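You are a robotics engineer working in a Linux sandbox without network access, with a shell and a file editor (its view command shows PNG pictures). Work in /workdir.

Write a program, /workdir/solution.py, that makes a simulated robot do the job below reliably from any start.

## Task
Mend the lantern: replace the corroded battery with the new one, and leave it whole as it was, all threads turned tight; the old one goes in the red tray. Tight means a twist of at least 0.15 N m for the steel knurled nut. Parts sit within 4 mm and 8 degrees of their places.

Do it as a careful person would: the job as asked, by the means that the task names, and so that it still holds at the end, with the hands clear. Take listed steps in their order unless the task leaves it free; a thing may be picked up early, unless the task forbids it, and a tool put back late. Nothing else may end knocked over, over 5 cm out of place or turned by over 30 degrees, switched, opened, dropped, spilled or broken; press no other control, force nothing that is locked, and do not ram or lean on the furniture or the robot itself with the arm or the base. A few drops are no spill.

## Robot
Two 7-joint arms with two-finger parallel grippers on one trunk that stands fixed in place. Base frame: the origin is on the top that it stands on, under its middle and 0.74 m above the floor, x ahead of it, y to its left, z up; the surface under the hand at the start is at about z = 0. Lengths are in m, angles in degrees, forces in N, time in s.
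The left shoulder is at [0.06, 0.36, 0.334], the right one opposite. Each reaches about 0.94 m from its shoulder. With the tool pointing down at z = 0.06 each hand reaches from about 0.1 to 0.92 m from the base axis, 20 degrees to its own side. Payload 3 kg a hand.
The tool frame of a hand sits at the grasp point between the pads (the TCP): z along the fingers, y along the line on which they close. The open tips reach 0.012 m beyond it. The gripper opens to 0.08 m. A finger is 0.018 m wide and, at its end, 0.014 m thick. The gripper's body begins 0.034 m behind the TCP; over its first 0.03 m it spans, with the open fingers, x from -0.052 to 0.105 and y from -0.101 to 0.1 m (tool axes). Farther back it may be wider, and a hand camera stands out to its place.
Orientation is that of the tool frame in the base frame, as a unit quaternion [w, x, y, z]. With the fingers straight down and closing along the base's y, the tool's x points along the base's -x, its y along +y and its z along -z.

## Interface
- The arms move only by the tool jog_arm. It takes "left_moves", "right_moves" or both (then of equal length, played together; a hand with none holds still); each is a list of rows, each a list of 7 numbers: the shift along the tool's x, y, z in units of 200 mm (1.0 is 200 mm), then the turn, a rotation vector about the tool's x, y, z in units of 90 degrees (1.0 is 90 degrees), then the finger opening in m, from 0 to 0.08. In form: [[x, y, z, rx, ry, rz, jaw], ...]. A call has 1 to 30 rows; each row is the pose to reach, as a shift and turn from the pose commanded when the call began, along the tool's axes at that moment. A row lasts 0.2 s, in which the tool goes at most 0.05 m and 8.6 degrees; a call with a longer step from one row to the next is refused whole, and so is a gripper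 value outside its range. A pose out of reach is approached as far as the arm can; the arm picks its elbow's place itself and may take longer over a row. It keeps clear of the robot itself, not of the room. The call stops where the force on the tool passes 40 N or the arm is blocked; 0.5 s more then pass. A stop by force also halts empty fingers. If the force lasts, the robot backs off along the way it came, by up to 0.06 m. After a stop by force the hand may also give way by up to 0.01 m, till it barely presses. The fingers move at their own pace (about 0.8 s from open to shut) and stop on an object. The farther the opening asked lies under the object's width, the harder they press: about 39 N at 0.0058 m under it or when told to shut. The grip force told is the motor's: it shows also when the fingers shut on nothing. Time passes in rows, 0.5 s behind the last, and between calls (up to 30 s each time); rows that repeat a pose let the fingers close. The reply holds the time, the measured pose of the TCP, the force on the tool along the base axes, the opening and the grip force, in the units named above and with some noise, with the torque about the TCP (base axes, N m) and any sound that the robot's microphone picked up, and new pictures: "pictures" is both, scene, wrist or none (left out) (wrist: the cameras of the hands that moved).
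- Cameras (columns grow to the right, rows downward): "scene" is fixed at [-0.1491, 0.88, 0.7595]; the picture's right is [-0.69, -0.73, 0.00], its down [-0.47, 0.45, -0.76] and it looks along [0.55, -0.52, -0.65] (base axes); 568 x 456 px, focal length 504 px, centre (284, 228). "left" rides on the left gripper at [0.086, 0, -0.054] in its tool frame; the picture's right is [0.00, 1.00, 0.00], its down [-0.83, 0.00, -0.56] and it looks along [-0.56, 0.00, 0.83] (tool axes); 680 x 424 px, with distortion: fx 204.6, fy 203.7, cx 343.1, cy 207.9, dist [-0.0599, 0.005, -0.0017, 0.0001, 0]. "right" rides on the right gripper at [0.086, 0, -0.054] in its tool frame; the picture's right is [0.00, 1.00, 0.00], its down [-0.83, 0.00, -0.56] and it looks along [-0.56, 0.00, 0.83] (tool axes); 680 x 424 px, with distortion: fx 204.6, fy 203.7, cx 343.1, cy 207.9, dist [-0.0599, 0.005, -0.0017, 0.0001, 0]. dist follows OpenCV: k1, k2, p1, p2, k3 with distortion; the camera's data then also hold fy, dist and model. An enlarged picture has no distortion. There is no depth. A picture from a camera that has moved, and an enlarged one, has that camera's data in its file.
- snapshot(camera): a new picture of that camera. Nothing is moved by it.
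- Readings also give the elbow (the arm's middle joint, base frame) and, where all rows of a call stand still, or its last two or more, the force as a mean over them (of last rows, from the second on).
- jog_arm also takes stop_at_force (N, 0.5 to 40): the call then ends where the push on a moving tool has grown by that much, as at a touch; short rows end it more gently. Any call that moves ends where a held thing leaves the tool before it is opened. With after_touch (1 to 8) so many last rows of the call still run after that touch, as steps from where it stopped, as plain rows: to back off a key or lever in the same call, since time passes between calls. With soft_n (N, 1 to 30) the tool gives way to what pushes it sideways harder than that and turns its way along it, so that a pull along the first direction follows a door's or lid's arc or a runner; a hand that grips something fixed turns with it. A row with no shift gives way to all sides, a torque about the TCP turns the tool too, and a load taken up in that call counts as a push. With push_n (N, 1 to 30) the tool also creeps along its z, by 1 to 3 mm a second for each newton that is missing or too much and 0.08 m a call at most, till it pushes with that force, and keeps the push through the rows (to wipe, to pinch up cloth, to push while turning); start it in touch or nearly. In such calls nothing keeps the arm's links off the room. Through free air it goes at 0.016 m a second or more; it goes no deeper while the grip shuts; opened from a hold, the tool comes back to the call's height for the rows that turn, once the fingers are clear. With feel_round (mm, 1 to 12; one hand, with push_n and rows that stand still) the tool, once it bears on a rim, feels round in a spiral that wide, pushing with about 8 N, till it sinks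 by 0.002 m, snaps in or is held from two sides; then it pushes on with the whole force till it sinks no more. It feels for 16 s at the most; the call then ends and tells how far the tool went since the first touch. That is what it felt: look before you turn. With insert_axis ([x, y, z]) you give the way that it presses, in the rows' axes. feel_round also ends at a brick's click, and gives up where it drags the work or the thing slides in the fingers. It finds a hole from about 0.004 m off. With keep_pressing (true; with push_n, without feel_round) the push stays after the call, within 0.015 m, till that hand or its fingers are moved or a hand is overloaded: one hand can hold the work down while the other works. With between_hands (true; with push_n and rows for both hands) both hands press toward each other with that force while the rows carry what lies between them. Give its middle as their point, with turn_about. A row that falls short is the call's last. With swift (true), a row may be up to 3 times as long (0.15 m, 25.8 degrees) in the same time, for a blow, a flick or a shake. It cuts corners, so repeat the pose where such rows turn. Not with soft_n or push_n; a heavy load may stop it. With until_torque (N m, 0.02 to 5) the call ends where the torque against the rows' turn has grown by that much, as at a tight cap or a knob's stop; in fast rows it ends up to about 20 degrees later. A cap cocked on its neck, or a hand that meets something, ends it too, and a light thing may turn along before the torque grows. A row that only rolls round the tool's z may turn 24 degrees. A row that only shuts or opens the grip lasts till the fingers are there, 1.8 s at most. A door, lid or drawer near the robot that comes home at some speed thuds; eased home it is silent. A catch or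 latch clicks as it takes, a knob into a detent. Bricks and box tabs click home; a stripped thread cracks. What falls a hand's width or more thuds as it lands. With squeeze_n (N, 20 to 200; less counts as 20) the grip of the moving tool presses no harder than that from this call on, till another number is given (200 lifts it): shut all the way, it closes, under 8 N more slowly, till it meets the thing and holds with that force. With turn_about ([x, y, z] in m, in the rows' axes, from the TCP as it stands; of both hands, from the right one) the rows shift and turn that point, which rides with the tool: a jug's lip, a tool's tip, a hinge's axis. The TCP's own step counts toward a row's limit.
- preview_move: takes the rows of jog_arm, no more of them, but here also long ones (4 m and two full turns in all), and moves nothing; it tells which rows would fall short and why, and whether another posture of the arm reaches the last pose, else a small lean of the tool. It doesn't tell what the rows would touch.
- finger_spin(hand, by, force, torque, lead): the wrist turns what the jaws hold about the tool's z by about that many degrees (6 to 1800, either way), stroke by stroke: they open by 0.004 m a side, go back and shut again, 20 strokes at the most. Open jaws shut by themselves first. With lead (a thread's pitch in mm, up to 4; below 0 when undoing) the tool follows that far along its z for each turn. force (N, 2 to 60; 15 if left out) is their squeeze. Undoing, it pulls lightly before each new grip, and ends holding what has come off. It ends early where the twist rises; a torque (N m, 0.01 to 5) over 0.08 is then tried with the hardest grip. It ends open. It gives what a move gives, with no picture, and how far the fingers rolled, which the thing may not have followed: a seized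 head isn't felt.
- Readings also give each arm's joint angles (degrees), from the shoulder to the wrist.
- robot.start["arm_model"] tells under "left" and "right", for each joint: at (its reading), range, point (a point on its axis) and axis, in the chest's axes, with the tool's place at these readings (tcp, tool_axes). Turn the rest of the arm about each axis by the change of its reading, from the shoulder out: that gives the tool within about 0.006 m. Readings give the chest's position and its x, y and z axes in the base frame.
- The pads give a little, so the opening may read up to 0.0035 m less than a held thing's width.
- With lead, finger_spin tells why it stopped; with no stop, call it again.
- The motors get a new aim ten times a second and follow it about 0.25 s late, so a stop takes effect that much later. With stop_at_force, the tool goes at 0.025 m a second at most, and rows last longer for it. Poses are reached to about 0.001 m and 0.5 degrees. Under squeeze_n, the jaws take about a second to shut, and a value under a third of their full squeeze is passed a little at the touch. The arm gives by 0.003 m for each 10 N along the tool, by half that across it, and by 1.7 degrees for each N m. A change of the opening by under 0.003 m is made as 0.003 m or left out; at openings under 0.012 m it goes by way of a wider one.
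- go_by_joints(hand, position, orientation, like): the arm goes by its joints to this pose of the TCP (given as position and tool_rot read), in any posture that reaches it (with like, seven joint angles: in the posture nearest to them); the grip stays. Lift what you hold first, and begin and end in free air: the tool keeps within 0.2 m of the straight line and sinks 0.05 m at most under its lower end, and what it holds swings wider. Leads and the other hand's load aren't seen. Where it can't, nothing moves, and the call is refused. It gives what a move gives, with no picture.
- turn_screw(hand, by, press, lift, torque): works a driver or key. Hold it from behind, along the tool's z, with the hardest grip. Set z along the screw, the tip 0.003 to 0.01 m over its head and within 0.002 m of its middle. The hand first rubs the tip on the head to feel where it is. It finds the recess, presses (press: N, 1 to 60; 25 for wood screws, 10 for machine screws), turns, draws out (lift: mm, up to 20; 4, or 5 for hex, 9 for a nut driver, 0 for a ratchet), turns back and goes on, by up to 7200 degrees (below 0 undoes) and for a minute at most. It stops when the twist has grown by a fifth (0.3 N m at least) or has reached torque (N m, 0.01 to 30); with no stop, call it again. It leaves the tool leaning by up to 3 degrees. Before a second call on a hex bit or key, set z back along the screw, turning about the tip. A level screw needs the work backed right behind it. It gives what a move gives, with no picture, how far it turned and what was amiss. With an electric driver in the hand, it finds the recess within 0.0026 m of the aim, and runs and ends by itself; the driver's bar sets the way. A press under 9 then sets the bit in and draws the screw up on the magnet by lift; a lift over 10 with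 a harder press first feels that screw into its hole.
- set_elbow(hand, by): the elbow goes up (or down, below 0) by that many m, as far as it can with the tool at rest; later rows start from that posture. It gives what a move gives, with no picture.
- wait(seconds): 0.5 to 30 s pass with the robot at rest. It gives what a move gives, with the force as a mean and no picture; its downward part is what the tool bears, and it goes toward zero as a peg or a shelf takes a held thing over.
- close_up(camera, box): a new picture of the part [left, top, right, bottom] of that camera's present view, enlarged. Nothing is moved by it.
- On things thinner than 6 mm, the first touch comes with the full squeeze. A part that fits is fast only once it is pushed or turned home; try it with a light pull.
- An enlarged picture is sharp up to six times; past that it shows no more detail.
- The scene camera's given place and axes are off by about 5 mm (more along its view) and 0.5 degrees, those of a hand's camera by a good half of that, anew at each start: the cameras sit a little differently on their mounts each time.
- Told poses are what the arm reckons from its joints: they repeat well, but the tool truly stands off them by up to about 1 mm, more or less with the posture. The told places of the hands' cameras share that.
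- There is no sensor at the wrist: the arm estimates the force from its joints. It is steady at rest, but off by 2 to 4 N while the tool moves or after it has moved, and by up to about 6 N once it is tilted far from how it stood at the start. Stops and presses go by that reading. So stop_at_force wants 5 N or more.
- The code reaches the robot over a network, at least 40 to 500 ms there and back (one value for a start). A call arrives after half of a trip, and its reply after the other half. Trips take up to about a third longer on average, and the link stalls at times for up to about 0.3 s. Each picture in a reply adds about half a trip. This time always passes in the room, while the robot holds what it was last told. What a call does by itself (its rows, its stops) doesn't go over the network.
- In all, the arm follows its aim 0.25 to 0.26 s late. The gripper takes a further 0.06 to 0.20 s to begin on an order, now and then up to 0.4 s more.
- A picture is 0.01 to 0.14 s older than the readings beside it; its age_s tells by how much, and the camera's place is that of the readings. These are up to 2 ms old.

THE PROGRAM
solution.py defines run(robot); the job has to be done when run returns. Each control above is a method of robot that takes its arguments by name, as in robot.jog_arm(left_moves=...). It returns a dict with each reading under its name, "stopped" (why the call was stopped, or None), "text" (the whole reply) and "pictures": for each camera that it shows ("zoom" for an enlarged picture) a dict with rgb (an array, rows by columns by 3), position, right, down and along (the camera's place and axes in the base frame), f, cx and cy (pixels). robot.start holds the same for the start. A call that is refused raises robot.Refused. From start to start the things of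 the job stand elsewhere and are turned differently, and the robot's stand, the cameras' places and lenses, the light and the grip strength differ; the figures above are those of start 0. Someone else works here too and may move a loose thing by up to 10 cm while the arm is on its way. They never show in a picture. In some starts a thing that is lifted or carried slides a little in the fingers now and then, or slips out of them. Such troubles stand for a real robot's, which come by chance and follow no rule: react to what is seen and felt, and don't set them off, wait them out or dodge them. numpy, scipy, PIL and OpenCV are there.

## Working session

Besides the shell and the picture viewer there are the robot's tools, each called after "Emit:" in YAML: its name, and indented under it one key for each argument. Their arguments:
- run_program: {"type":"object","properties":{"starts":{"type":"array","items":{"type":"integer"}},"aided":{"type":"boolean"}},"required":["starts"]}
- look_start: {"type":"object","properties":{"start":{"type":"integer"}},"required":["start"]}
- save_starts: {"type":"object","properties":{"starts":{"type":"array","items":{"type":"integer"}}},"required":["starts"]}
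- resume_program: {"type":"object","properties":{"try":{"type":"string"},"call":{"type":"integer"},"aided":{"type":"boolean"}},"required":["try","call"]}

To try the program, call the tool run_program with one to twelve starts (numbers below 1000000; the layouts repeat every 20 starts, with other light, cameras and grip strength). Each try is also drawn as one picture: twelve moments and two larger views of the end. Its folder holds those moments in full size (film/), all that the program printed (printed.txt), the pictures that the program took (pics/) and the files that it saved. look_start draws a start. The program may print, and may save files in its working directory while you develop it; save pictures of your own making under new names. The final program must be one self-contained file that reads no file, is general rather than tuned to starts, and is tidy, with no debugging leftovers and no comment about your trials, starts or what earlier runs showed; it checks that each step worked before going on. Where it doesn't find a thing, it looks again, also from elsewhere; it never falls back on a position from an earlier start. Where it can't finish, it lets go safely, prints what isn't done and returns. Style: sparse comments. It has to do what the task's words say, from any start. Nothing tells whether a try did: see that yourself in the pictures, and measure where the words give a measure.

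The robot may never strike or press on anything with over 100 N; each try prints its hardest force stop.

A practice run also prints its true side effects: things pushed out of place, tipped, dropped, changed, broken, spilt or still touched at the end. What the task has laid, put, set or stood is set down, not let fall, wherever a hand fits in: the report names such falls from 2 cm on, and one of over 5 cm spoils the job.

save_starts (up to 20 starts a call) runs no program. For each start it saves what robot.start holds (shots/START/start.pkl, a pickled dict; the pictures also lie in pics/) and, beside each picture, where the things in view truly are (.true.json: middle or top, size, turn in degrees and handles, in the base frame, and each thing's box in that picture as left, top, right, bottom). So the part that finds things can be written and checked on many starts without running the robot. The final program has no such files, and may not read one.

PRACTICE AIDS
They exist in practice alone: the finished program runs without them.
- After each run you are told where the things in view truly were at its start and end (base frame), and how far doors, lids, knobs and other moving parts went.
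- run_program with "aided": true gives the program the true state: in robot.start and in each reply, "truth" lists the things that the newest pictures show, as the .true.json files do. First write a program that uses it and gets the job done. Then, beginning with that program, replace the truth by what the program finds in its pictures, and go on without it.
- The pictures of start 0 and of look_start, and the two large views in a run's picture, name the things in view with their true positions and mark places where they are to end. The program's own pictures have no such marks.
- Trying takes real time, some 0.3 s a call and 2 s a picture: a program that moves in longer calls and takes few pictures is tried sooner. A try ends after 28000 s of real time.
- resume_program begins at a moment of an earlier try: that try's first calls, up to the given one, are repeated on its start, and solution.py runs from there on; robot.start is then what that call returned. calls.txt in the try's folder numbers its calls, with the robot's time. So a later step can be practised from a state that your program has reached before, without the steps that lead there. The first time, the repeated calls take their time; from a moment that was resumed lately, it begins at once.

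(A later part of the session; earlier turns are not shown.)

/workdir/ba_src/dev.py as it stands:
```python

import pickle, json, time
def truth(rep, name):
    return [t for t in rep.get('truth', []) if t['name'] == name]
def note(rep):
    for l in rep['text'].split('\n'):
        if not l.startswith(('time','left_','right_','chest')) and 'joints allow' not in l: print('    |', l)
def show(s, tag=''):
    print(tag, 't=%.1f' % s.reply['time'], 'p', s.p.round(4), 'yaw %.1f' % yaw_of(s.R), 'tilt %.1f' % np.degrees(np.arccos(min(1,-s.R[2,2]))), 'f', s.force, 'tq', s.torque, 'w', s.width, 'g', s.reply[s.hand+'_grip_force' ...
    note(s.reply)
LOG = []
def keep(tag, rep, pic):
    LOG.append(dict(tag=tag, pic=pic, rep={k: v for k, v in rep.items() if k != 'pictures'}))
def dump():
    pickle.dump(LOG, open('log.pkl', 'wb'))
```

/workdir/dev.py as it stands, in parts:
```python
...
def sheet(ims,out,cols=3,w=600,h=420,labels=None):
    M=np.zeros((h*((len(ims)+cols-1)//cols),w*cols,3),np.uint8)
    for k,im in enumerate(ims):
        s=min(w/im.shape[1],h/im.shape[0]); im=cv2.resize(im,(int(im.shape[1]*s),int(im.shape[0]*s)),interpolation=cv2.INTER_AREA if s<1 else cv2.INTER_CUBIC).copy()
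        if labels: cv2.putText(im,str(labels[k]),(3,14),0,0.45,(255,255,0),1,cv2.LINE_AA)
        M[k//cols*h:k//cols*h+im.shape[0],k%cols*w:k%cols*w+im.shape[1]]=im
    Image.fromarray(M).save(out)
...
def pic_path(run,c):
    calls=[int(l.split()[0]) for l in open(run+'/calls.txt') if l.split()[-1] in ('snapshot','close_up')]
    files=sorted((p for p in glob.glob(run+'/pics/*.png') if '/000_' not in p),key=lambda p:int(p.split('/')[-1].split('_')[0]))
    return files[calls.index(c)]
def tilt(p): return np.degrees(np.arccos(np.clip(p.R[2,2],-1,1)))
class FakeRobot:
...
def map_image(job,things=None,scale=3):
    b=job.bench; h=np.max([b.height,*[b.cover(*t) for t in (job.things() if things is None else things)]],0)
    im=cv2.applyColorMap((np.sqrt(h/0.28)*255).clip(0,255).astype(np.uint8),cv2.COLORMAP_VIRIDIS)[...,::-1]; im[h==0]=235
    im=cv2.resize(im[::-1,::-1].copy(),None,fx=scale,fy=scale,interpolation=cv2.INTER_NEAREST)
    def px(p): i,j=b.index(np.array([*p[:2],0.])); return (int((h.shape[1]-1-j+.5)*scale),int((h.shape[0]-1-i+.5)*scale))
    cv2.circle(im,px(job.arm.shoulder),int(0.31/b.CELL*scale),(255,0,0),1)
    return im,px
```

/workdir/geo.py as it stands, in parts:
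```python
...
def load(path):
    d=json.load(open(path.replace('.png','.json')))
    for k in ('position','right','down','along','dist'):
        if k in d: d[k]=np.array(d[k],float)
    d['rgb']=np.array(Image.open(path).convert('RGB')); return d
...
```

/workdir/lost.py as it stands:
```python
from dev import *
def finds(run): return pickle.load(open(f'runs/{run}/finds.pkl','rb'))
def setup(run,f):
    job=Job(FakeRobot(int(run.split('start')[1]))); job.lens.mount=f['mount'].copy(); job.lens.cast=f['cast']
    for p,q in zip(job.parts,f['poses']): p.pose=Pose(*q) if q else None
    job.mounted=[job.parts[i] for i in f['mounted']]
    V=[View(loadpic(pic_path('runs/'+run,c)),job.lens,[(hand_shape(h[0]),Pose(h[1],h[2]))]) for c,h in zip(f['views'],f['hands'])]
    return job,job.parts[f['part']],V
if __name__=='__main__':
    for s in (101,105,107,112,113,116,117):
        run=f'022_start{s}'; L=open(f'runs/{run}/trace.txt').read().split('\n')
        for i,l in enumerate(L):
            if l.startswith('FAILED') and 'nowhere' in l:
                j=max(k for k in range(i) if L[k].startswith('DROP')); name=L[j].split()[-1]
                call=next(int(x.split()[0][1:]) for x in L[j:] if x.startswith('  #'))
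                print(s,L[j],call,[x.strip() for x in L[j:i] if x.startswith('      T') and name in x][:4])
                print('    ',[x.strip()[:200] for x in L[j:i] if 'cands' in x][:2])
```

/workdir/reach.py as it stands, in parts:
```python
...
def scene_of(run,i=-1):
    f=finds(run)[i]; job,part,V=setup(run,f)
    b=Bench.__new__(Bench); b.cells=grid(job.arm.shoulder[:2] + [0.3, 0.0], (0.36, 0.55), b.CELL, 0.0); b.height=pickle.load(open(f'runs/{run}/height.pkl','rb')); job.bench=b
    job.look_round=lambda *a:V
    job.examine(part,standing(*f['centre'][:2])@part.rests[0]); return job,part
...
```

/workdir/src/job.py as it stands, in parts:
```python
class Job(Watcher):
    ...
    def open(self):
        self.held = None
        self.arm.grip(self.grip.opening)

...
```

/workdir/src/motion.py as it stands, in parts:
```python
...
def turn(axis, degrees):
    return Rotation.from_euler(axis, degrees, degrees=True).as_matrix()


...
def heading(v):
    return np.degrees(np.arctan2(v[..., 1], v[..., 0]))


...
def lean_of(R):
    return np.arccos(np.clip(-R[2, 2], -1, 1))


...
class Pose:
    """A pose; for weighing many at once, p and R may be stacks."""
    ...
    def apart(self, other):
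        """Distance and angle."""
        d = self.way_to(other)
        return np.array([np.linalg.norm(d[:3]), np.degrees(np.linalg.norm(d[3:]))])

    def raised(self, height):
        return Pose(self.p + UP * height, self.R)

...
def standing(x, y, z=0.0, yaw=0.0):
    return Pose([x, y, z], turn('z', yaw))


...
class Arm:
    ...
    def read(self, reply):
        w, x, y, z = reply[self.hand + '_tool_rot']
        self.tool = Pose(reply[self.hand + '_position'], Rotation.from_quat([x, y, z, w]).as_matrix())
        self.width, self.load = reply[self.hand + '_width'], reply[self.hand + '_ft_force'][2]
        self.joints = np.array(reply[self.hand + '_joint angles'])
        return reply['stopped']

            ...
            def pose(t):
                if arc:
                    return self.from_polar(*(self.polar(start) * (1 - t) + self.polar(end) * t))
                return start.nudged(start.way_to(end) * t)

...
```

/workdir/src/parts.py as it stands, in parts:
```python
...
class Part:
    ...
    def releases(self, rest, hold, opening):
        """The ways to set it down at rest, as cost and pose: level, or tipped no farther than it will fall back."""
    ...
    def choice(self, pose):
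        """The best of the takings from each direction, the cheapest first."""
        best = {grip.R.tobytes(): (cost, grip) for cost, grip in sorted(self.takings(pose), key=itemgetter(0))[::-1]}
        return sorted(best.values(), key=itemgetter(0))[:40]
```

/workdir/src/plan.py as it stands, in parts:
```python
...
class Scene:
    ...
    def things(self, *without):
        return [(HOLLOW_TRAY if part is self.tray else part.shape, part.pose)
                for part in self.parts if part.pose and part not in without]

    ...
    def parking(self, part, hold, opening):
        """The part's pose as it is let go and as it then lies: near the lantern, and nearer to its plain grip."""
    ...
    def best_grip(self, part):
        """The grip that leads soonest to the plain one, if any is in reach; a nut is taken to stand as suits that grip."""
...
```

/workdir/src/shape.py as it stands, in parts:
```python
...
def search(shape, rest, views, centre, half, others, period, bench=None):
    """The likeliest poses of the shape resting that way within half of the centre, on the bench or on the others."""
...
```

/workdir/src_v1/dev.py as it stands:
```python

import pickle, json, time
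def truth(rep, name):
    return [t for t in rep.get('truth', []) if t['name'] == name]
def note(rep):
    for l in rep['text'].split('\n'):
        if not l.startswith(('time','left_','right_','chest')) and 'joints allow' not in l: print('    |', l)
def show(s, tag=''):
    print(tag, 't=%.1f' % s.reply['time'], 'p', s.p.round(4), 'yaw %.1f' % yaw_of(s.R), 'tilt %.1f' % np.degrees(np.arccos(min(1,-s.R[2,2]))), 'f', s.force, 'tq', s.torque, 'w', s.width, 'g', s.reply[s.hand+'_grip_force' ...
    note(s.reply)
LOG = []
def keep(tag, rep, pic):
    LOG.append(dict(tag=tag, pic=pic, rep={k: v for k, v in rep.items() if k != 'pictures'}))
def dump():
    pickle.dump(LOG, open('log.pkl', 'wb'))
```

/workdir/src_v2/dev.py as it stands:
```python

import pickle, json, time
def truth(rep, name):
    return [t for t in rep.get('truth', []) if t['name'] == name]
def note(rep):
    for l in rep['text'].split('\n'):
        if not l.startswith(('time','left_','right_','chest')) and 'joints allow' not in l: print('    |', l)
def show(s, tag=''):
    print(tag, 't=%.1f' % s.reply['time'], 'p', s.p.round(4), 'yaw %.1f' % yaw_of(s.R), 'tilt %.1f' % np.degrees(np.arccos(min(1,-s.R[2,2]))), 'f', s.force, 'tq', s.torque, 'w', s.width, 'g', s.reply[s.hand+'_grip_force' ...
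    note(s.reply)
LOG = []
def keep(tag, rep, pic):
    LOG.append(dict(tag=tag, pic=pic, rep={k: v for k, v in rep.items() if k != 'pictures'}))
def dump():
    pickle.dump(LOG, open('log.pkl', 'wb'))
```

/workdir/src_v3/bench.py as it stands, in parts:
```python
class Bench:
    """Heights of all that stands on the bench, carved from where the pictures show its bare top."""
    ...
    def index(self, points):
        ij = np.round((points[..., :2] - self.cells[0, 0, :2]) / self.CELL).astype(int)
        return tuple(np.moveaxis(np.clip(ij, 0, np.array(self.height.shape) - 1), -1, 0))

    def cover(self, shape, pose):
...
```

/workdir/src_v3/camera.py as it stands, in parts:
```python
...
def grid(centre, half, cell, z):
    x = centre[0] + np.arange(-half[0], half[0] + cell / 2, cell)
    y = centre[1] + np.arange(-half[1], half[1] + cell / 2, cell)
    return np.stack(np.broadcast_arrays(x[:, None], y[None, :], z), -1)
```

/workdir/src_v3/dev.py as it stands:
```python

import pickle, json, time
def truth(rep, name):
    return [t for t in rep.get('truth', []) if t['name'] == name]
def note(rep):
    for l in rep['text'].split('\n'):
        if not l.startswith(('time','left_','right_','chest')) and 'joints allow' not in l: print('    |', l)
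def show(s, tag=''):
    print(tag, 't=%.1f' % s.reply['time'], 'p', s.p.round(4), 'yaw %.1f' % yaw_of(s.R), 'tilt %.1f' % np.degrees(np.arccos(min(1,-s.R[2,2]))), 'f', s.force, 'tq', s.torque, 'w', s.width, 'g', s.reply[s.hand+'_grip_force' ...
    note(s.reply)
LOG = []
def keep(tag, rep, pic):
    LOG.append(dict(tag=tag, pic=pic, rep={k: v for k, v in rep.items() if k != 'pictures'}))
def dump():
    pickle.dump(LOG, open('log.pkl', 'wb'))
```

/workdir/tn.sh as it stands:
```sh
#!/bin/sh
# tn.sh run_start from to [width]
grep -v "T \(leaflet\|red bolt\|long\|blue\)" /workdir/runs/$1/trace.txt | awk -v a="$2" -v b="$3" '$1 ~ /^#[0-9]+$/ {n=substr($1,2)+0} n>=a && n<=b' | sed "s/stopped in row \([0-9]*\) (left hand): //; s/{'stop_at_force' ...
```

```bash
cd /workdir && ./tn.sh 028_start147 168 226 200 | grep -v "^  #.*close_up"; cat > t16.py <<'E'
from lost import *
run='runs/028_start147'
ims=[np.array(Image.open(pic_path(run,c)).convert('RGB')) for c in (261,272,278,291,295,298)]
sheet(ims,'v/m.png',3,600,374,[261,272,278,291,295,298])
E
python3 t16.py
```

```text
  #168 t400 jog2  [0.1648, 0.6645, 0.038] yaw 50.2 tilt 0.1 f [-0.5, 0.9, 0.6] w 0.0281 q [-71  12   0]  
  #169 t401 jog3  [0.1652, 0.6645, 0.098] yaw 50.2 tilt 0.1 f [0.7, 0.1, 1.6] w 0.0281 q [-71  -5   0]  
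    fit HANDLE see [0.1648 0.6648 0.    ] yaw -39.6 tilt 0.0 moved [-0.1 -0.2  0. ] 0.4 share 0.99 
REMOVE hood t401
TAKE_OFF hood t401
  #171 t406 jog19  [0.3792, 0.4075, 0.1792] yaw -85.8 tilt 0.2 f [1.1, 0.5, 1.2] w 0.0703 q [-15 -24   8]  
  #172 t407 jog1 sf15 [0.3791, 0.4077, 0.1792] yaw -86.0 tilt 0.3 f [1.1, 0.2, 0.9] w 0.0703 q [-15 -24   8]  
    fit HOODED fit_lantern [ 0.3807  0.4083 -0.    ] yaw -85.8 tilt 0.0 moved [0.1 0.1 0. ] -0.1 share 0.80 
    fit HOOD see [0.3809 0.4081 0.078 ] yaw -85.5 tilt 0.0 moved [ 0.2 -0.2  0. ] 0.3 share 0.85 
  #174 t408 jog1  [0.3809, 0.4081, 0.1627] yaw -85.5 tilt 0.1 f [0.1, 1.0, 2.3] w 0.0703 q [-15 -20   8]  
  #175 t412 jog12 sf7 [0.3815, 0.4078, 0.1175] yaw -85.5 tilt 0.3 f [2.1, 1.0, 0.3] w 0.0703 q [-15  -9   8]  
  #176 t413 jog2  [0.3816, 0.4078, 0.1176] yaw -85.1 tilt 0.3 f [0.9, 0.0, 0.9] w 0.0578 q [-15  -9   8]  
  #177 snapshot 
    parking [0.3149 0.155  0.    ] rest 0 tip 0 lean 0 effort 0.00 0.9s
  #178 t418 jog14  [0.3819, 0.408, 0.2018] yaw -85.1 tilt 0.3 f [0.3, 0.1, 0.1] w 0.0581 q [-16 -27   9]  
SET_DOWN t418
  #179 t422 jog18  [0.3147, 0.1558, 0.2148] yaw 140.0 tilt 0.5 f [0.3, 0.0, 0.9] w 0.0581 q [ 33 -29   6]  
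  #180 t428 jog4 sf15 [0.3147, 0.1553, 0.0797] yaw 140.1 tilt 0.5 f [0.6, 0.8, -0.3] w 0.0581 q [32  1  6]  
  #181 t432 jog18 sf6 [0.3147, 0.1554, 0.0398] yaw 140.1 tilt 0.3 f [1.1, 0.5, 4.1] w 0.0581 q [35 11  1] STOP touch 
  #182 t433 jog2  [0.3147, 0.1555, 0.0398] yaw 140.1 tilt 0.3 f [2.2, 0.2, 0.5] w 0.07 q [35 11  1]  
  #183 t435 jog4  [0.3142, 0.1557, 0.0999] yaw 140.1 tilt 0.3 f [1.6, 0.6, 1.1] w 0.07 q [30 -5 10]  
    fit HOOD see [0.3148 0.1547 0.    ] yaw 140.1 tilt 0.0 moved [-0.1 -0.3  0. ] 0.1 share 0.99 
REMOVE contact bridge t435
TAKE_OFF contact bridge t435
  #185 t440 jog19  [0.3822, 0.4077, 0.1798] yaw -85.8 tilt 0.2 f [0.9, 1.0, 0.6] w 0.031 q [-15 -23   8]  
  #186 t440 jog1 sf15 [0.3814, 0.4071, 0.18] yaw -85.9 tilt 0.3 f [0.7, -0.8, 1.1] w 0.031 q [-15 -23   8]  
    fit BODY fit_lantern [ 0.3804  0.4085 -0.    ] yaw -85.8 tilt 0.0 moved [-0.3  0.2  0. ] -0.1 share 0.84 
    fit BRIDGE see [0.3802 0.4081 0.105 ] yaw -85.9 tilt 0.0 moved [-0.2 -0.3  0. ] -0.1 share 0.94 
  #188 t442 jog1  [0.3806, 0.4081, 0.1653] yaw -85.9 tilt 0.3 f [1.7, 1.1, 1.4] w 0.031 q [-15 -20   8]  
  #189 t445 jog12 sf7 [0.3808, 0.4075, 0.1197] yaw -85.9 tilt 0.3 f [0.2, 1.5, 0.5] w 0.031 q [-15 -10   8]  
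  #190 t446 jog2  [0.3808, 0.4075, 0.1198] yaw -85.9 tilt 0.3 f [0.2, 1.6, 0.6] w 0.0195 q [-15 -10   8]  
  #191 snapshot 
    parking [0.4949 0.17   0.    ] rest 0 tip 0 lean 0 effort 0.31 1.1s
  #192 t450 jog10  [0.3802, 0.4077, 0.1769] yaw -85.9 tilt 0.3 f [-0.3, -0.5, 0.0] w 0.0195 q [-16 -23   9]  
SET_DOWN t450
  #193 t452 jog9  [0.4945, 0.1686, 0.2001] yaw -80.0 tilt 0.1 f [-0.1, 0.9, -0.2] w 0.0195 q [-4 -1 28]  
  #194 t459 jog4 sf15 [0.4945, 0.1691, 0.0549] yaw -80.0 tilt 0.2 f [0.5, 0.6, 1.0] w 0.0195 q [ 0 22 20]  
  #195 t463 jog18 sf6 [0.4951, 0.169, 0.0179] yaw -80.0 tilt 0.1 f [1.4, 0.7, 2.4] w 0.0195 q [ 4 28 15] STOP touch 
  #196 t464 jog2  [0.495, 0.169, 0.0179] yaw -80.0 tilt 0.1 f [1.5, 0.8, 1.9] w 0.0314 q [ 4 28 15]  
  #197 t465 jog4  [0.4945, 0.1692, 0.0782] yaw -80.0 tilt 0.0 f [1.1, 1.3, 0.3] w 0.0314 q [-2 18 23]  
    fit BRIDGE see [0.4946 0.1698 0.    ] yaw -79.9 tilt 0.0 moved [-0.3 -0.2  0. ] 0.1 share 0.98 
DISCARD corroded battery t465
TAKE_OFF corroded battery t465
  #199 t469 jog12  [0.3799, 0.4093, 0.2063] yaw -86.0 tilt 0.3 f [0.5, 2.4, 0.7] w 0.0594 q [-17 -29   9]  
  #200 t471 jog2 sf15 [0.3805, 0.409, 0.1643] yaw -85.9 tilt 0.1 f [0.2, 0.1, -0.7] w 0.0594 q [-17 -20  10]  
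    fit BODY fit_lantern [ 0.3803  0.4087 -0.    ] yaw -85.8 tilt 0.0 moved [-0.1  0.2  0. ] -0.0 share 0.83 
    fit BATTERY see [0.3803 0.4083 0.005 ] yaw -85.4 tilt 0.0 moved [-0.  -0.4  0. ] 0.4 share 0.79 
  #202 t473 jog1  [0.3803, 0.4082, 0.15] yaw -85.4 tilt 0.1 f [0.8, -0.3, 1.2] w 0.0594 q [-17 -17  10]  
  #203 t476 jog12 sf7 [0.3806, 0.408, 0.1045] yaw -85.4 tilt 0.1 f [0.5, 1.0, -0.2] w 0.0594 q [-18  -6  11]  
  #204 t477 jog2  [0.3806, 0.408, 0.1045] yaw -85.4 tilt 0.1 f [0.3, 0.9, -0.2] w 0.0469 q [-18  -6  11]  
  #205 snapshot 
  #206 t483 jog27  [0.38, 0.4088, 0.2614] yaw -85.4 tilt 0.1 f [0.8, 1.5, -5.7] w 0.0469 q [-16 -36   8]  
SET_DOWN t483
  #207 t485 jog7  [0.3344, 0.6068, 0.2743] yaw -90.0 tilt 0.2 f [0.0, -0.5, -4.0] w 0.0469 q [-30 -28 -12]  
  #208 t491 jog4 sf15 [0.3339, 0.6062, 0.1434] yaw -90.0 tilt 0.2 f [-0.1, 0.1, -3.4] w 0.0469 q [-28  -8 -16]  
    fit TRAY see [0.3328 0.609  0.    ] yaw 68.9 tilt 0.0 moved [-1.   2.4  0. ] -0.3 share 0.61 
  #210 t496 jog18 sf6 [0.3343, 0.6063, 0.1059] yaw -90.0 tilt 0.2 f [-0.4, 0.5, -2.1] w 0.0469 q [-26   0 -16] STOP touch 
  #211 t497 jog2  [0.334, 0.6058, 0.1063] yaw -90.0 tilt 0.2 f [0.6, 0.6, 1.1] w 0.0587 q [-26  -1 -16]  
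  #212 t498 jog4  [0.3335, 0.6057, 0.1657] yaw -90.0 tilt 0.2 f [1.7, -0.3, 0.6] w 0.0587 q [-28 -13 -16]  
    fit BATTERY see [0.3344 0.6062 0.004 ] yaw -89.7 tilt 0.0 moved [ 0.6 -0.3  0. ] 0.3 share 0.97 
REFIT new battery t498
PICK_UP new battery t498
SET_RIGHT new battery t498
    grip 317 [ 0. 16. 96.] w 0.047 lean 20 effort 0.00 togo 3.1 1.2s
LIFT new battery t498
  #214 t504 jog16  [0.2404, 0.1816, 0.1937] yaw -43.6 tilt 19.8 f [0.9, -0.6, 1.2] w 0.0587 q [  8 -35  41]  
  #215 t506 jog2 sf15 [0.2421, 0.1806, 0.1527] yaw -43.0 tilt 20.0 f [1.4, 1.1, 2.0] w 0.0587 q [  5 -26  44]  
    fit BATTERY see [0.2154 0.2066 0.    ] yaw -133.2 tilt 0.0 moved [0.7 0.3 0. ] 0.2 share 0.98 
  #217 t507 jog1  [0.239, 0.1847, 0.138] yaw -43.0 tilt 20.0 f [1.4, 0.5, 3.2] w 0.0587 q [  5 -24  45]  
  #218 t510 jog12 sf7 [0.2274, 0.1944, 0.0961] yaw -43.2 tilt 19.9 f [0.2, 1.0, 0.8] w 0.0587 q [  2 -14  49]  
  #219 t512 jog2  [0.2271, 0.1952, 0.0961] yaw -43.1 tilt 20.0 f [1.2, 1.6, 2.6] w 0.0469 q [  2 -14  49]  
  #220 t514 jog4  [0.227, 0.1949, 0.1159] yaw -43.2 tilt 19.9 f [-0.3, 0.0, -3.8] w 0.0469 q [  4 -21  48]  
PARK t514
    parking [0.4049 0.71   0.    ] rest 0 tip 0 lean 20 effort 0.00 0.7s
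SET_DOWN t514
  #221 t521 jog27  [0.3941, 0.723, 0.2807] yaw 130.0 tilt 19.5 f [1.0, 0.6, -4.6] w 0.0469 q [-55  -3   2]  
  #222 t527 jog4 sf15 [0.3949, 0.7221, 0.136] yaw 130.0 tilt 19.8 f [1.3, 1.4, -3.6] w 0.0469 q [-59  12   8]  
  #223 t532 jog18 sf6 [0.3946, 0.7222, 0.0966] yaw 130.1 tilt 20.2 f [0.8, 0.5, -2.4] w 0.0469 q [-59  18   8] STOP touch 
  #224 t533 jog2  [0.3946, 0.7222, 0.0965] yaw 130.1 tilt 20.2 f [1.1, 0.4, 0.4] w 0.0591 q [-59  18   8]  
  #225 t534 jog3  [0.3809, 0.7382, 0.1522] yaw 130.1 tilt 20.2 f [2.0, 0.8, -0.8] w 0.0591 q [-60  11   5]  
    fit BATTERY see [0.4045 0.709  0.    ] yaw 40.2 tilt 0.0 moved [-0.4 -1.   0. ] 0.2 share 1.00 
EXAMINE new battery t534
```

View /workdir/v/m.png

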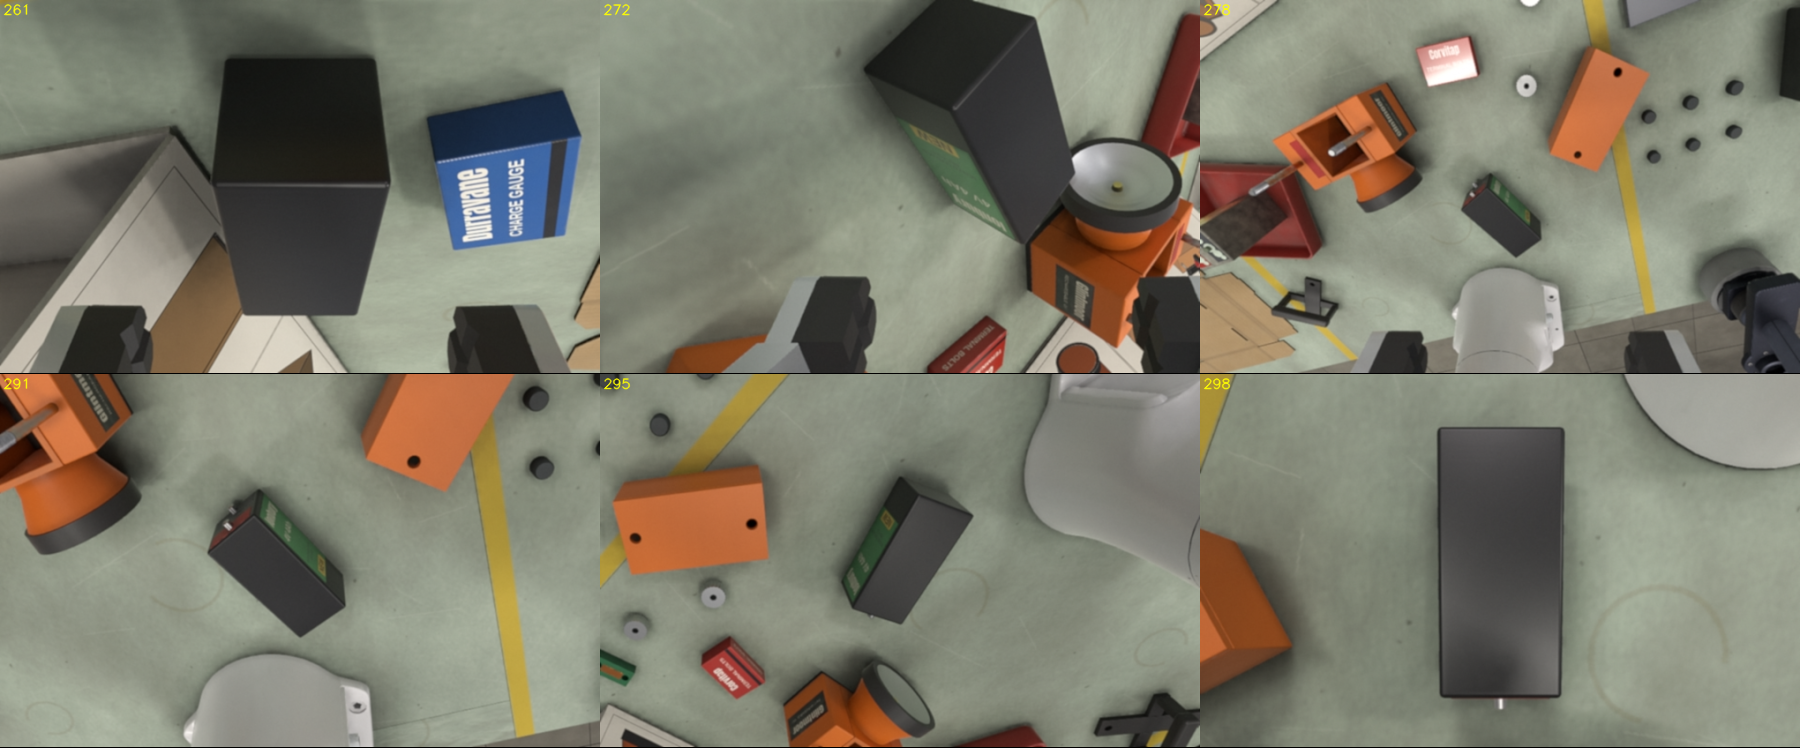

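```bash
cd /workdir && cat > t16.py <<'E'
from reach import *
job,part=scene_of('028_start140')
print(part.name,part.middle,tilt(part.pose),job.tray.pose.p)
g=job.best_grip(part); print(part.grips.index(g),g.p)
g=part.grips[433]
for dz in (0,0.001,-0.001):
    hold=Pose(g.p+[0,0,dz],g.R)
    for i,rest in enumerate(part.rests):
        print(dz,i,[round(float(c),2) for c,_ in part.releases(rest,hold,g.opening)],part.choice(rest)[0][0])
    try: print(job.parking(part,hold,g.opening)[1].p)
    except Trouble as t: print(t)
im,px=map_image(job); cv2.circle(im,px(part.middle),4,(255,0,0),-1)
run='runs/028_start140'
sheet([im]+[np.array(Image.open(pic_path(run,c)).convert('RGB')) for c in (172,185)],'v/m.png',3,663,435)
E
python3 t16.py; for s in 144 149 150; do echo == $s; grep -n "^!!\|^    grip [1-9]\|parking.*rest [1-9]\|^FIND\|^PUT_ON\|^TAKE_OFF" runs/028_start$s/trace.txt | cut -d: -f2- | cut -c1-90 | tr '\n' '|' | sed 's/Trouble the held thing left the tool; the commanded pose is now the measured one/SLIP/g; s/  */ /g'; echo; done
```

```text
handle [0.3115 0.6063 0.0251] 140.0 [0.3127 0.6065 0.    ]
433 [0.0341 0.     0.0044]
0 0 [inf, inf, inf, inf, 3.53] 0.0
0 1 [inf, inf, inf] 6.62279758110783
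0 2 [inf, inf, inf, inf] 4.460899978905826
0 3 [inf, inf, inf, inf] 4.460899978905826
0 4 [inf] 9.801369632629408
no free place for the handle
0.001 0 [inf, inf, inf, inf, 3.53] 0.0
0.001 1 [inf, inf, inf] 6.62279758110783
0.001 2 [inf, inf, inf, inf] 4.460899978905826
0.001 3 [inf, inf, inf, inf] 4.460899978905826
0.001 4 [inf] 9.801369632629408
no free place for the handle
-0.001 0 [inf, inf, inf, inf, 3.53] 0.0
-0.001 1 [inf, inf, inf] 6.62279758110783
-0.001 2 [inf, inf, inf, inf] 4.460899978905826
-0.001 3 [inf, inf, inf, inf] 4.460899978905826
-0.001 4 [inf] 9.801369632629408
no free place for the handle
== 144
TAKE_OFF nut t66|TAKE_OFF nut t214|!! Trouble stopped in row 3 (left hand): the held thing left the tool; the commanded pose |FIND nut t358|TAKE_OFF handle t390|TAKE_OFF hood t418|!! Trouble stopped in row 8 (left hand): the held thing left the tool; the commanded pose |FIND hood t441|TAKE_OFF contact bridge t527|!! Trouble stopped in row 5 (left hand): the held thing left the tool; the commanded pose |TAKE_OFF contact bridge t552|!! Trouble no free place for the contact bridge|TAKE_OFF contact bridge t563|!! Trouble stopped in row 10 (left hand): the held thing left the tool; the commanded pose|TAKE_OFF contact bridge t580|TAKE_OFF corroded battery t605| grip 329 [ 0. 15. 92.] w 0.047 lean 10 effort 0.00 togo 3.0 0.7s|PUT_ON new battery t701|PUT_ON contact bridge t742|PUT_ON hood t773|PUT_ON handle t809|PUT_ON nut t837|PUT_ON nut t998|
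== 149
TAKE_OFF nut t68|TAKE_OFF nut t224|TAKE_OFF handle t376|TAKE_OFF hood t405|!! Trouble stopped in row 2 (left hand): the held thing left the tool; the commanded pose |FIND hood t430|TAKE_OFF contact bridge t460|TAKE_OFF corroded battery t496| grip 731 [10. 0. 86.] w 0.047 lean 40 effort 0.00 togo 3.4 1.3s|PUT_ON new battery t592|PUT_ON contact bridge t635|PUT_ON hood t667|PUT_ON handle t700|PUT_ON nut t728|PUT_ON nut t900|
== 150
TAKE_OFF nut t74|TAKE_OFF nut t240|!! Trouble stopped in row 4 (left hand): the held thing left the tool; the commanded pose |FIND nut t397| grip 285 [ 8. 0. 12.] w 0.0215 lean 10 effort 1.31 togo 4.4 0.4s| grip 285 [ 8. 0. 12.] w 0.0215 lean 10 effort 1.31 togo 4.4 0.4s|!! Trouble stopped in row 4 (left hand): the held thing left the tool; the commanded pose |FIND nut t458|TAKE_OFF handle t492|TAKE_OFF hood t529|TAKE_OFF contact bridge t564|TAKE_OFF corroded battery t601| grip 310 [ 0. -3. 84.] w 0.047 lean 20 effort 0.00 togo 3.1 0.9s|PUT_ON new battery t705|PUT_ON contact bridge t755|PUT_ON hood t793|PUT_ON handle t832|PUT_ON nut t864|PUT_ON nut t1045|
```

View /workdir/v/m.png

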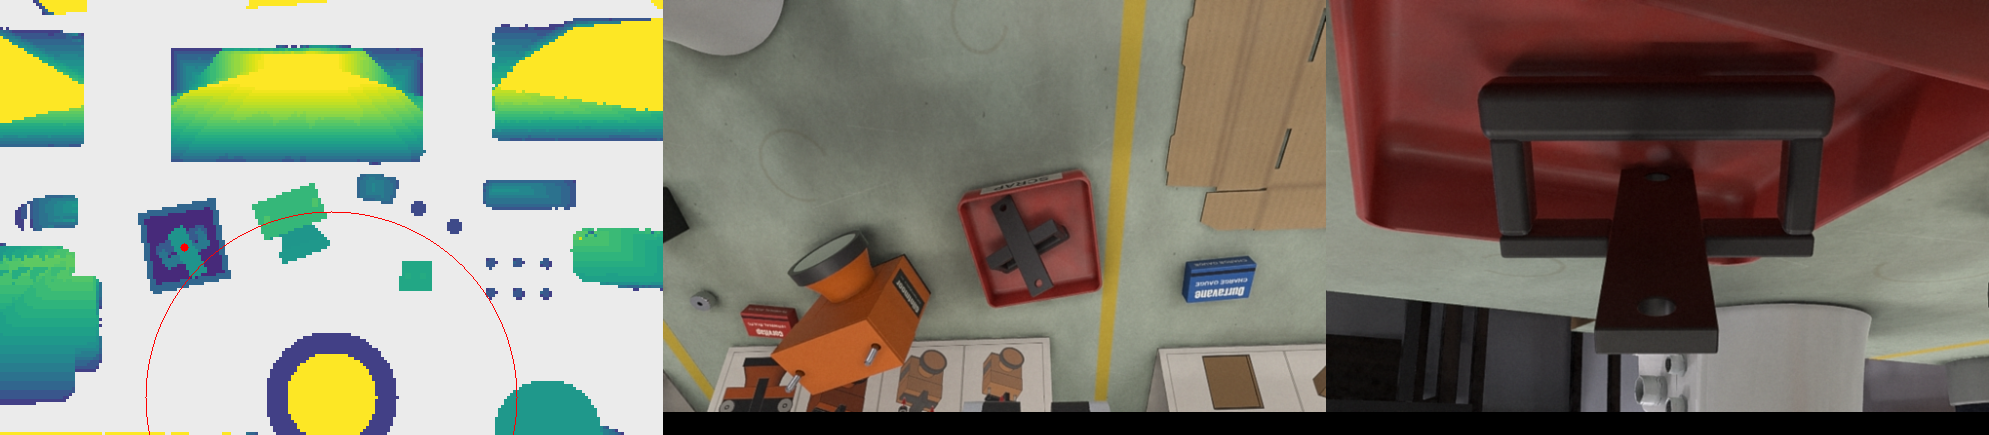

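```bash
cd /workdir && cat > t17.py <<'E'
import glob,re,os
tot=0
for f in sorted(glob.glob('runs/*/trace.txt')):
    L=open(f).read().split('\n')
    if any(l.startswith('DROP') for l in L): continue
    tot+=1
    for i,l in enumerate(L):
        if 'STOP' in l and 'held thing left' in l:
            ctx=[x for x in L[:i] if re.match('(TAKE_OFF|PUT_ON|LIFT|PICK_UP|MOVE_L|RETURN_L)',x)][-1:]
            lan=[x for x in L[:i] if 'fit_lantern' in x][-1:]
            pos=re.search(r'\[0?[-.\d]+, [-.\d]+, [-.\d]+\]',l)
            nxt=[x for x in L[i:i+60] if 'half 0.025' in x or 'see_on_studs' in x][:2]
            def short(x):
                if 'studs' in x: return 'studs'+x.split()[-1]
                m=re.search(r'\[[^\[]*\[[^\]]*\]',x); return m.group(0) if m else 'none'
            print(f[5:-10],ctx and ' '.join(ctx[0].split()[:3]),pos and pos.group(0),'L',lan and re.search(r'\[[^\]]*\]',lan[0]).group(0)[:16],*[short(x) for x in nxt])
print(tot)
E
python3 t17.py
```

```text
016_start6 TAKE_OFF corroded battery [0.3581, 0.4716, 0.1427] L []
020_start0 PUT_ON new battery [0.312, 0.1591, 0.2116] L [0.3634 0.4652 0
020_start0 PUT_ON new battery [0.3082, 0.161, 0.2219] L [0.3634 0.4652 0
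020_start0 PUT_ON handle t726 [0.3996, 0.1904, 0.1645] L [0.3629 0.4668 0
020_start10 TAKE_OFF contact bridge [0.3732, 0.3972, 0.18] L [ 0.3733  0.3968 studs0.98
020_start11 PUT_ON nut t836 [0.3399, 0.1511, 0.1782] L [ 0.3874  0.4159
020_start6 TAKE_OFF nut t69 [0.42, 0.6301, 0.0562] L [ 0.367   0.4502
020_start6 PUT_ON hood t659 [0.3188, 0.1685, 0.2144] L [ 0.3676  0.4536
024_start128 TAKE_OFF handle t374 [0.3697, 0.6213, 0.2133] L [ 0.3711  0.426  [0.69 0.89 r0 [367 562  22] [0.65 0.84 r0 [367 562  22]
028_start140 TAKE_OFF handle t398 [0.275, 0.5938, 0.2135] L [ 0.3701  0.4281 [0.65 0.76 r1 [311 606  25]
028_start144 TAKE_OFF nut t214 [0.3913, 0.1861, 0.1053] L [0.411  0.4158 0 [0.77 0.88 r0 [390 187   7]
028_start144 TAKE_OFF hood t418 [0.377, 0.5027, 0.2151] L [0.4108 0.4154 0 [0.09 0.16 r0 [390 470 102] [0.76 0.87 r0 [150 666  23]
028_start144 TAKE_OFF contact bridge [0.41, 0.4155, 0.1463] L [0.4101 0.4157 0 studs0.97 studs0.99
028_start144 TAKE_OFF contact bridge [0.4092, 0.4152, 0.1759] L [0.41  0.416 0.  studs0.99
028_start147 PUT_ON new battery [0.4056, 0.7089, 0.2707] L [ 0.3803  0.4087 [0.55 0.77 r1 [441 798  23]
028_start149 TAKE_OFF hood t405 [0.4054, 0.679, 0.178] L [ 0.3733  0.4001 [0.67 0.75 r0 [401 675  23]
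028_start150 TAKE_OFF nut t240 [0.4199, 0.6344, 0.0555] L [ 0.382   0.4147 [0.38 0.50 r1 [402 636  11] [0.73 0.83 r0 [426 640   7]
028_start150 LIFT nut t432 [0.3972, 0.6379, 0.0382] L [ 0.382   0.4147 [0.73 0.83 r0 [426 640   7]
56
```

```bash
cd /workdir && nproc && cat > mc5.py <<'E'
from lost import *
import sys, dev
from multiprocessing import Pool
def base_job(run):
    k=int(run.split('start')[1]); job=Job(FakeRobot(k)); load_bench(job,run); return job
def load_bench(job,run):
    st=FakeRobot(int(run.split('start')[1])).start; job.arm=Arm(type('R',(),{'start':st})(),'left')
    b=Bench.__new__(Bench); b.cells=grid(job.arm.shoulder[:2] + [0.3, 0.0], (0.36, 0.55), b.CELL, 0.0); b.height=pickle.load(open(f'runs/{run}/height.pkl','rb')); job.bench=b
ORDER=['BODY','BATTERY','BRIDGE','HOOD','HANDLE','NUT','NUT','BATTERY','OTHER']
def states(run):
    F=pickle.load(open(f'runs/{run}/fits.pkl','rb')); out={}
    for f in F:
        if f['by'] not in('see','sight') or len(f['others'])!=8 or f['out'][0][2]>0.003 or f['shape'] in('TRAY',): continue
        names=[o[0] for o in f['others']]
        ks=[k for k in range(1,8) if ORDER[k]==f['shape'] and ORDER[:k]+ORDER[k+1:]==names]
        if not ks or ks[-1]==1: continue
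        k=ks[-1]; poses=[(p,R) for _,p,R in f['others']]; poses.insert(k,f['out'])
        m=tuple(i for i in range(1,8) if np.linalg.norm((poses[i][0]-poses[0][0])[:2])<0.05)
        out[k,m,f['by']=='sight' and 7 not in m and k==7]=(k,poses,m)
    return list(out.values())
def set_state(job,poses,m):
    for p,q in zip(job.parts,poses): p.pose=Pose(*q)
    job.mounted=[job.parts[i] for i in m]; job.tight=[]
def sample(runs,n,seed=0):
    rng=np.random.default_rng(seed); S=[]; job=base_job(runs[0])
    for run in runs:
        load_bench(job,run)
        for k,poses,m in states(run):
            set_state(job,poses,m); part=job.parts[k]; h=np.max([job.bench.height,*[job.bench.cover(*t) for t in job.things(part)]],0)
            a,b=[(q.p-job.arm.shoulder)[:2] for q in (job.body.pose,part.pose)]; got=0
            while got<n:
                t=np.clip(rng.uniform(-0.1,1.25),0,1); r=np.hypot(*a)*(1-t)+np.hypot(*b)*t; an=heading(a)*(1-t)+heading(b)*t
                xy=job.arm.shoulder[:2]+turn('z',an)[:2,0]*r+rng.normal(0,0.04,2)
                rest=part.rests[0 if rng.random()<(0.1 if k==7 else 0.35) else rng.integers(1,len(part.rests))]
                pose=standing(*xy,0,rng.uniform(0,360))@rest; c=job.bench.cover(part.shape,pose)>0
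                if np.all(h[c]<0.0045) and h[c].min()>0: pose=pose.raised(0.004)
                elif np.any(h[c]>0): continue
                P=list(poses); P[k]=(pose.p,pose.R); S.append((run,k,P,m)); got+=1
    return S
JOB=None
def get(s):
    global JOB
    run,k,poses,m=s
    JOB=JOB or base_job(run); load_bench(JOB,run); set_state(JOB,poses,m); return JOB,JOB.parts[k]
def chain(s):
    job,part=get(s); log=[]
    for n in range(6):
        g=job.best_grip(part)
        if g is None: return 'reach%d'%n,log
        if g is part.grip and part.stands: return 'ok%d'%n,log
        try: rel,rest=job.parking(part,g,g.opening)
        except Trouble: return 'park%d'%n,log
        log.append((rel.apart(rest)[1],np.degrees(lean_of((rel@g).R)),rest.p)); part.pose=rest
    return 'loop',log
def table(S,R):
    from collections import Counter
    for name in ('NUT','HANDLE','HOOD','BRIDGE','BATTERY'):
        c=Counter(r[0] for s,r in zip(S,R) if ORDER[s[1]]==name); print(name,sorted(c.items()))
    print('ok %.3f'%np.mean([r[0].startswith('ok') for r in R]),flush=True)
if __name__=='__main__':
    S=sample([f'028_start{k}' for k in (141,142,143,145,146,148,149,151)]+[f'024_start{k}' for k in (120,124,127,130)],2); pickle.dump(S,open('S5.pkl','wb')); print(len(S))
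    t=time.time(); R=Pool(4).map(chain,S); pickle.dump(R,open('R5.pkl','wb')); table(S,R); print(time.time()-t)
E
OMP_NUM_THREADS=1 OPENBLAS_NUM_THREADS=1 python3 mc5.py
```

```text
2
0
NUT []
HANDLE []
HOOD []
BRIDGE []
BATTERY []
ok nan
0.025145292282104492
numpy/_core/fromnumeric.py:3860: RuntimeWarning: Mean of empty slice.
  return _methods._mean(a, axis=axis, dtype=dtype,
numpy/_core/_methods.py:144: RuntimeWarning: invalid value encountered in scalar divide
  ret = ret.dtype.type(ret / rcount)
```

```bash
cd /workdir && sed -i "s/'BATTERY','OTHER'\]/'BATTERY','HOLLOW_TRAY']/; s/Pool(4)/Pool(2)/" mc5.py && export OMP_NUM_THREADS=1 OPENBLAS_NUM_THREADS=1 && python3 mc5.py
```

```text
286
NUT [('ok0', 11), ('ok1', 11), ('ok2', 23), ('ok3', 5), ('reach0', 46)]
HANDLE [('ok0', 4), ('ok1', 18), ('ok2', 14), ('ok3', 1), ('reach0', 11)]
HOOD [('loop', 1), ('ok0', 2), ('ok1', 28), ('ok2', 6), ('reach0', 9)]
BRIDGE [('loop', 3), ('ok1', 11), ('ok2', 9), ('ok3', 3), ('reach0', 22)]
BATTERY [('ok0', 2), ('ok1', 9), ('ok2', 24), ('ok3', 4), ('ok4', 2), ('park0', 1), ('reach0', 6)]
ok 0.654
153.99024486541748
```

```bash
cd /workdir && cat > mc6.py <<'E'
from mc5 import *
S=pickle.load(open('S5.pkl','rb')); R=pickle.load(open('R5.pkl','rb'))
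F=[s for s,r in zip(S,R) if r[0]=='reach0']
def why(s):
    job,part=get(s); out=[]; keep=[p.pose for p in job.parts]
    def test(*gone):
        for p in gone: p.pose=None
        ok=job.best_grip(part) is not None
        for p,q in zip(job.parts,keep): p.pose=q
        return ok
    L=[job.body,*job.mounted]; loose=[p for p in job.parts if p not in L and p is not part and p is not job.tray and p is not job.old]
    out=[test(*L),test(*loose),test(*L,*loose),test(job.tray,*[job.old]*(job.old not in L))]
    left=job.arm; job.arm=Arm(left.robot,'right'); job.arm.shoulder_=0
    job.handy=lambda p: np.ones(np.shape(p)[:-1],bool)
    out.append(test()); del job.handy; job.arm=left
    return out
W=np.array(Pool(2).map(why,F)); pickle.dump(W,open('W5.pkl','wb'))
print(len(F),'nolantern noloose neither notray right'); 
for name in ('NUT','HANDLE','HOOD','BRIDGE','BATTERY'):
    m=np.array([ORDER[s[1]]==name for s in F]); print(name,m.sum(),W[m].sum(0), (W[m,2]|W[m,4]).sum())
job,part=get(F[0]); im,px=map_image(job,scale=5)
col={'NUT':(255,0,0),'HANDLE':(0,0,0),'HOOD':(255,128,0),'BRIDGE':(0,160,0),'BATTERY':(0,0,255)}
for s,r in zip(S,R):
    cv2.circle(im,px(s[2][s[1]][0]),4 if r[0]=='reach0' else 2,col[ORDER[s[1]]] if r[0]=='reach0' else (150,150,150),-1)
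Image.fromarray(im).save('v/m.png')
E
export OMP_NUM_THREADS=1 OPENBLAS_NUM_THREADS=1; python3 mc6.py
```

```text
94 nolantern noloose neither notray right
NUT 46 [27  0 28  1  4] 30
HANDLE 11 [5 1 6 1 0] 6
HOOD 9 [3 0 3 3 0] 3
BRIDGE 22 [ 7  4 11  1  1] 12
BATTERY 6 [3 0 3 0 0] 3
```

View /workdir/v/m.png

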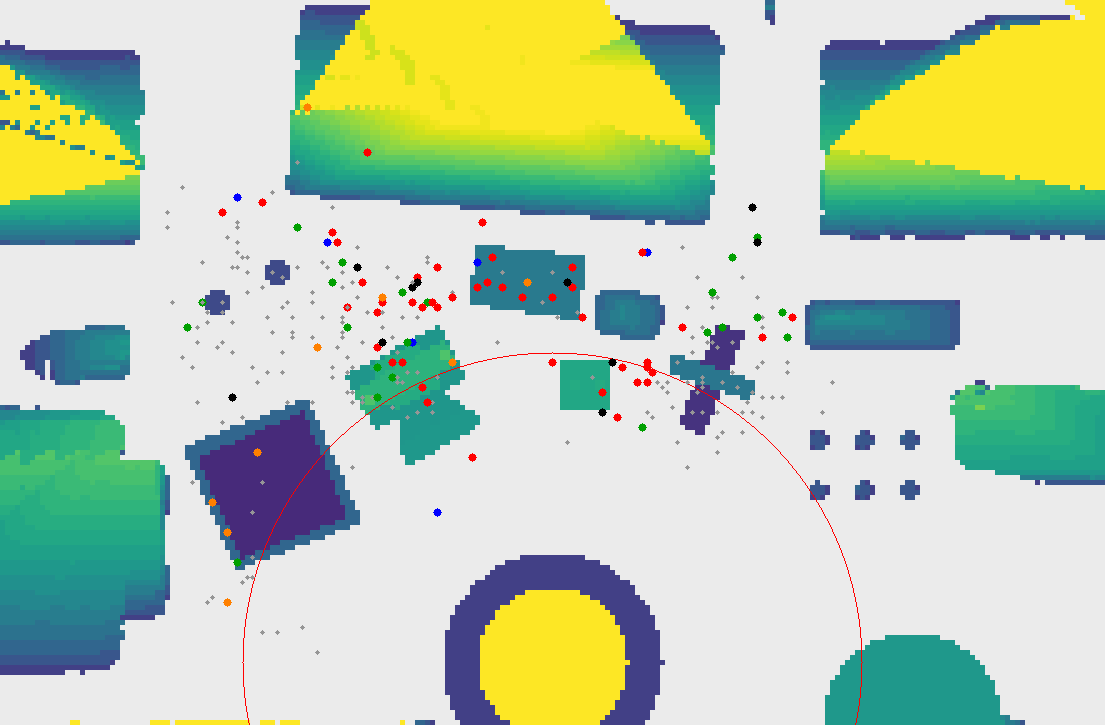

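```bash
cd /workdir && grep -l "def drag" src_v*/*.py; for f in $(grep -l "def drag\|def way_out" src_v3/*.py src_v2/*.py | head -2); do awk '/def (drag|way_out)/{p=1;print;next} /^    def /{p=0} p' $f; done; grep -c "^DRAG" runs/*/trace.txt | grep -v ":0"
```

```text
src_v3/job.py
    def drag(self, part):
        """Draw a part that cannot be taken into the open, under the finger tips."""
        self.goal, shift = self.way_out(part)
        self.arm.jaw = 0.0
        self.travel(self.goal.backed(HOVER))
        self.missing.append(part)
        if self.arm.go(self.goal.backed(-0.01), step=0.0025, stop_at_force=6):
            part.pose = Pose(shift) @ part.pose
            self.arm.go(self.arm.aim, self.arm.aim, self.arm.aim, Pose(shift) @ self.arm.aim, step=0.005, push_n=10)
        raise Trouble(f'the {part.name} could not be taken as it lay')

    def way_out(self, part):
        """Where the shut fingers bear on a part, and the shift that drags it to where it can be taken."""
        gap, top = self.room(part), part.shape.from_above(part.pose)[0]
        point = top[np.linalg.norm((top - part.middle)[:, :2], axis=1).argmin()]
        tools = every([point], [down(yaw, pitch) for yaw in range(0, 360, 15) for pitch in range(-40, 31, 10)]).backed(0.012)
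        leans = 1 + tools.R[:, 2, 2]
        shifts = np.array([turn('z', yaw)[:, 0] * length for yaw in range(0, 360, 15) for length in (0.06, 0.09, 0.13)])
        way = [every(part.pose.p + k * shifts, [part.pose.R]) for k in (0.25, 0.5, 0.75, 1)]
        costs = np.min([cost + self.effort(gap, way[-1] @ grip, grip.opening, 0.008) for cost, grip in part.choice(part.pose)], 0)
        costs = np.minimum(costs, 30) + np.sum([np.minimum(cramp(gap(pose.place(part.shape.cloud))), 10) for pose in way], 0)

        def finish(shift):
            efforts = [self.effort(gap, Pose(tools.p + k * shift, tools.R), 0.0) for k in (0, 0.5, 1)]
            return *best_of(np.max(efforts, 0) + leans, tools), shift
        return chosen(cheapest(zip(costs + np.linalg.norm(shifts, axis=1), shifts), finish), f'the {part.name} is out of reach')

runs/024_start128/trace.txt:8
runs/025_start132/trace.txt:9
runs/025_start133/trace.txt:9
runs/025_start134/trace.txt:3
runs/025_start135/trace.txt:9
runs/025_start136/trace.txt:9
runs/025_start137/trace.txt:9
```

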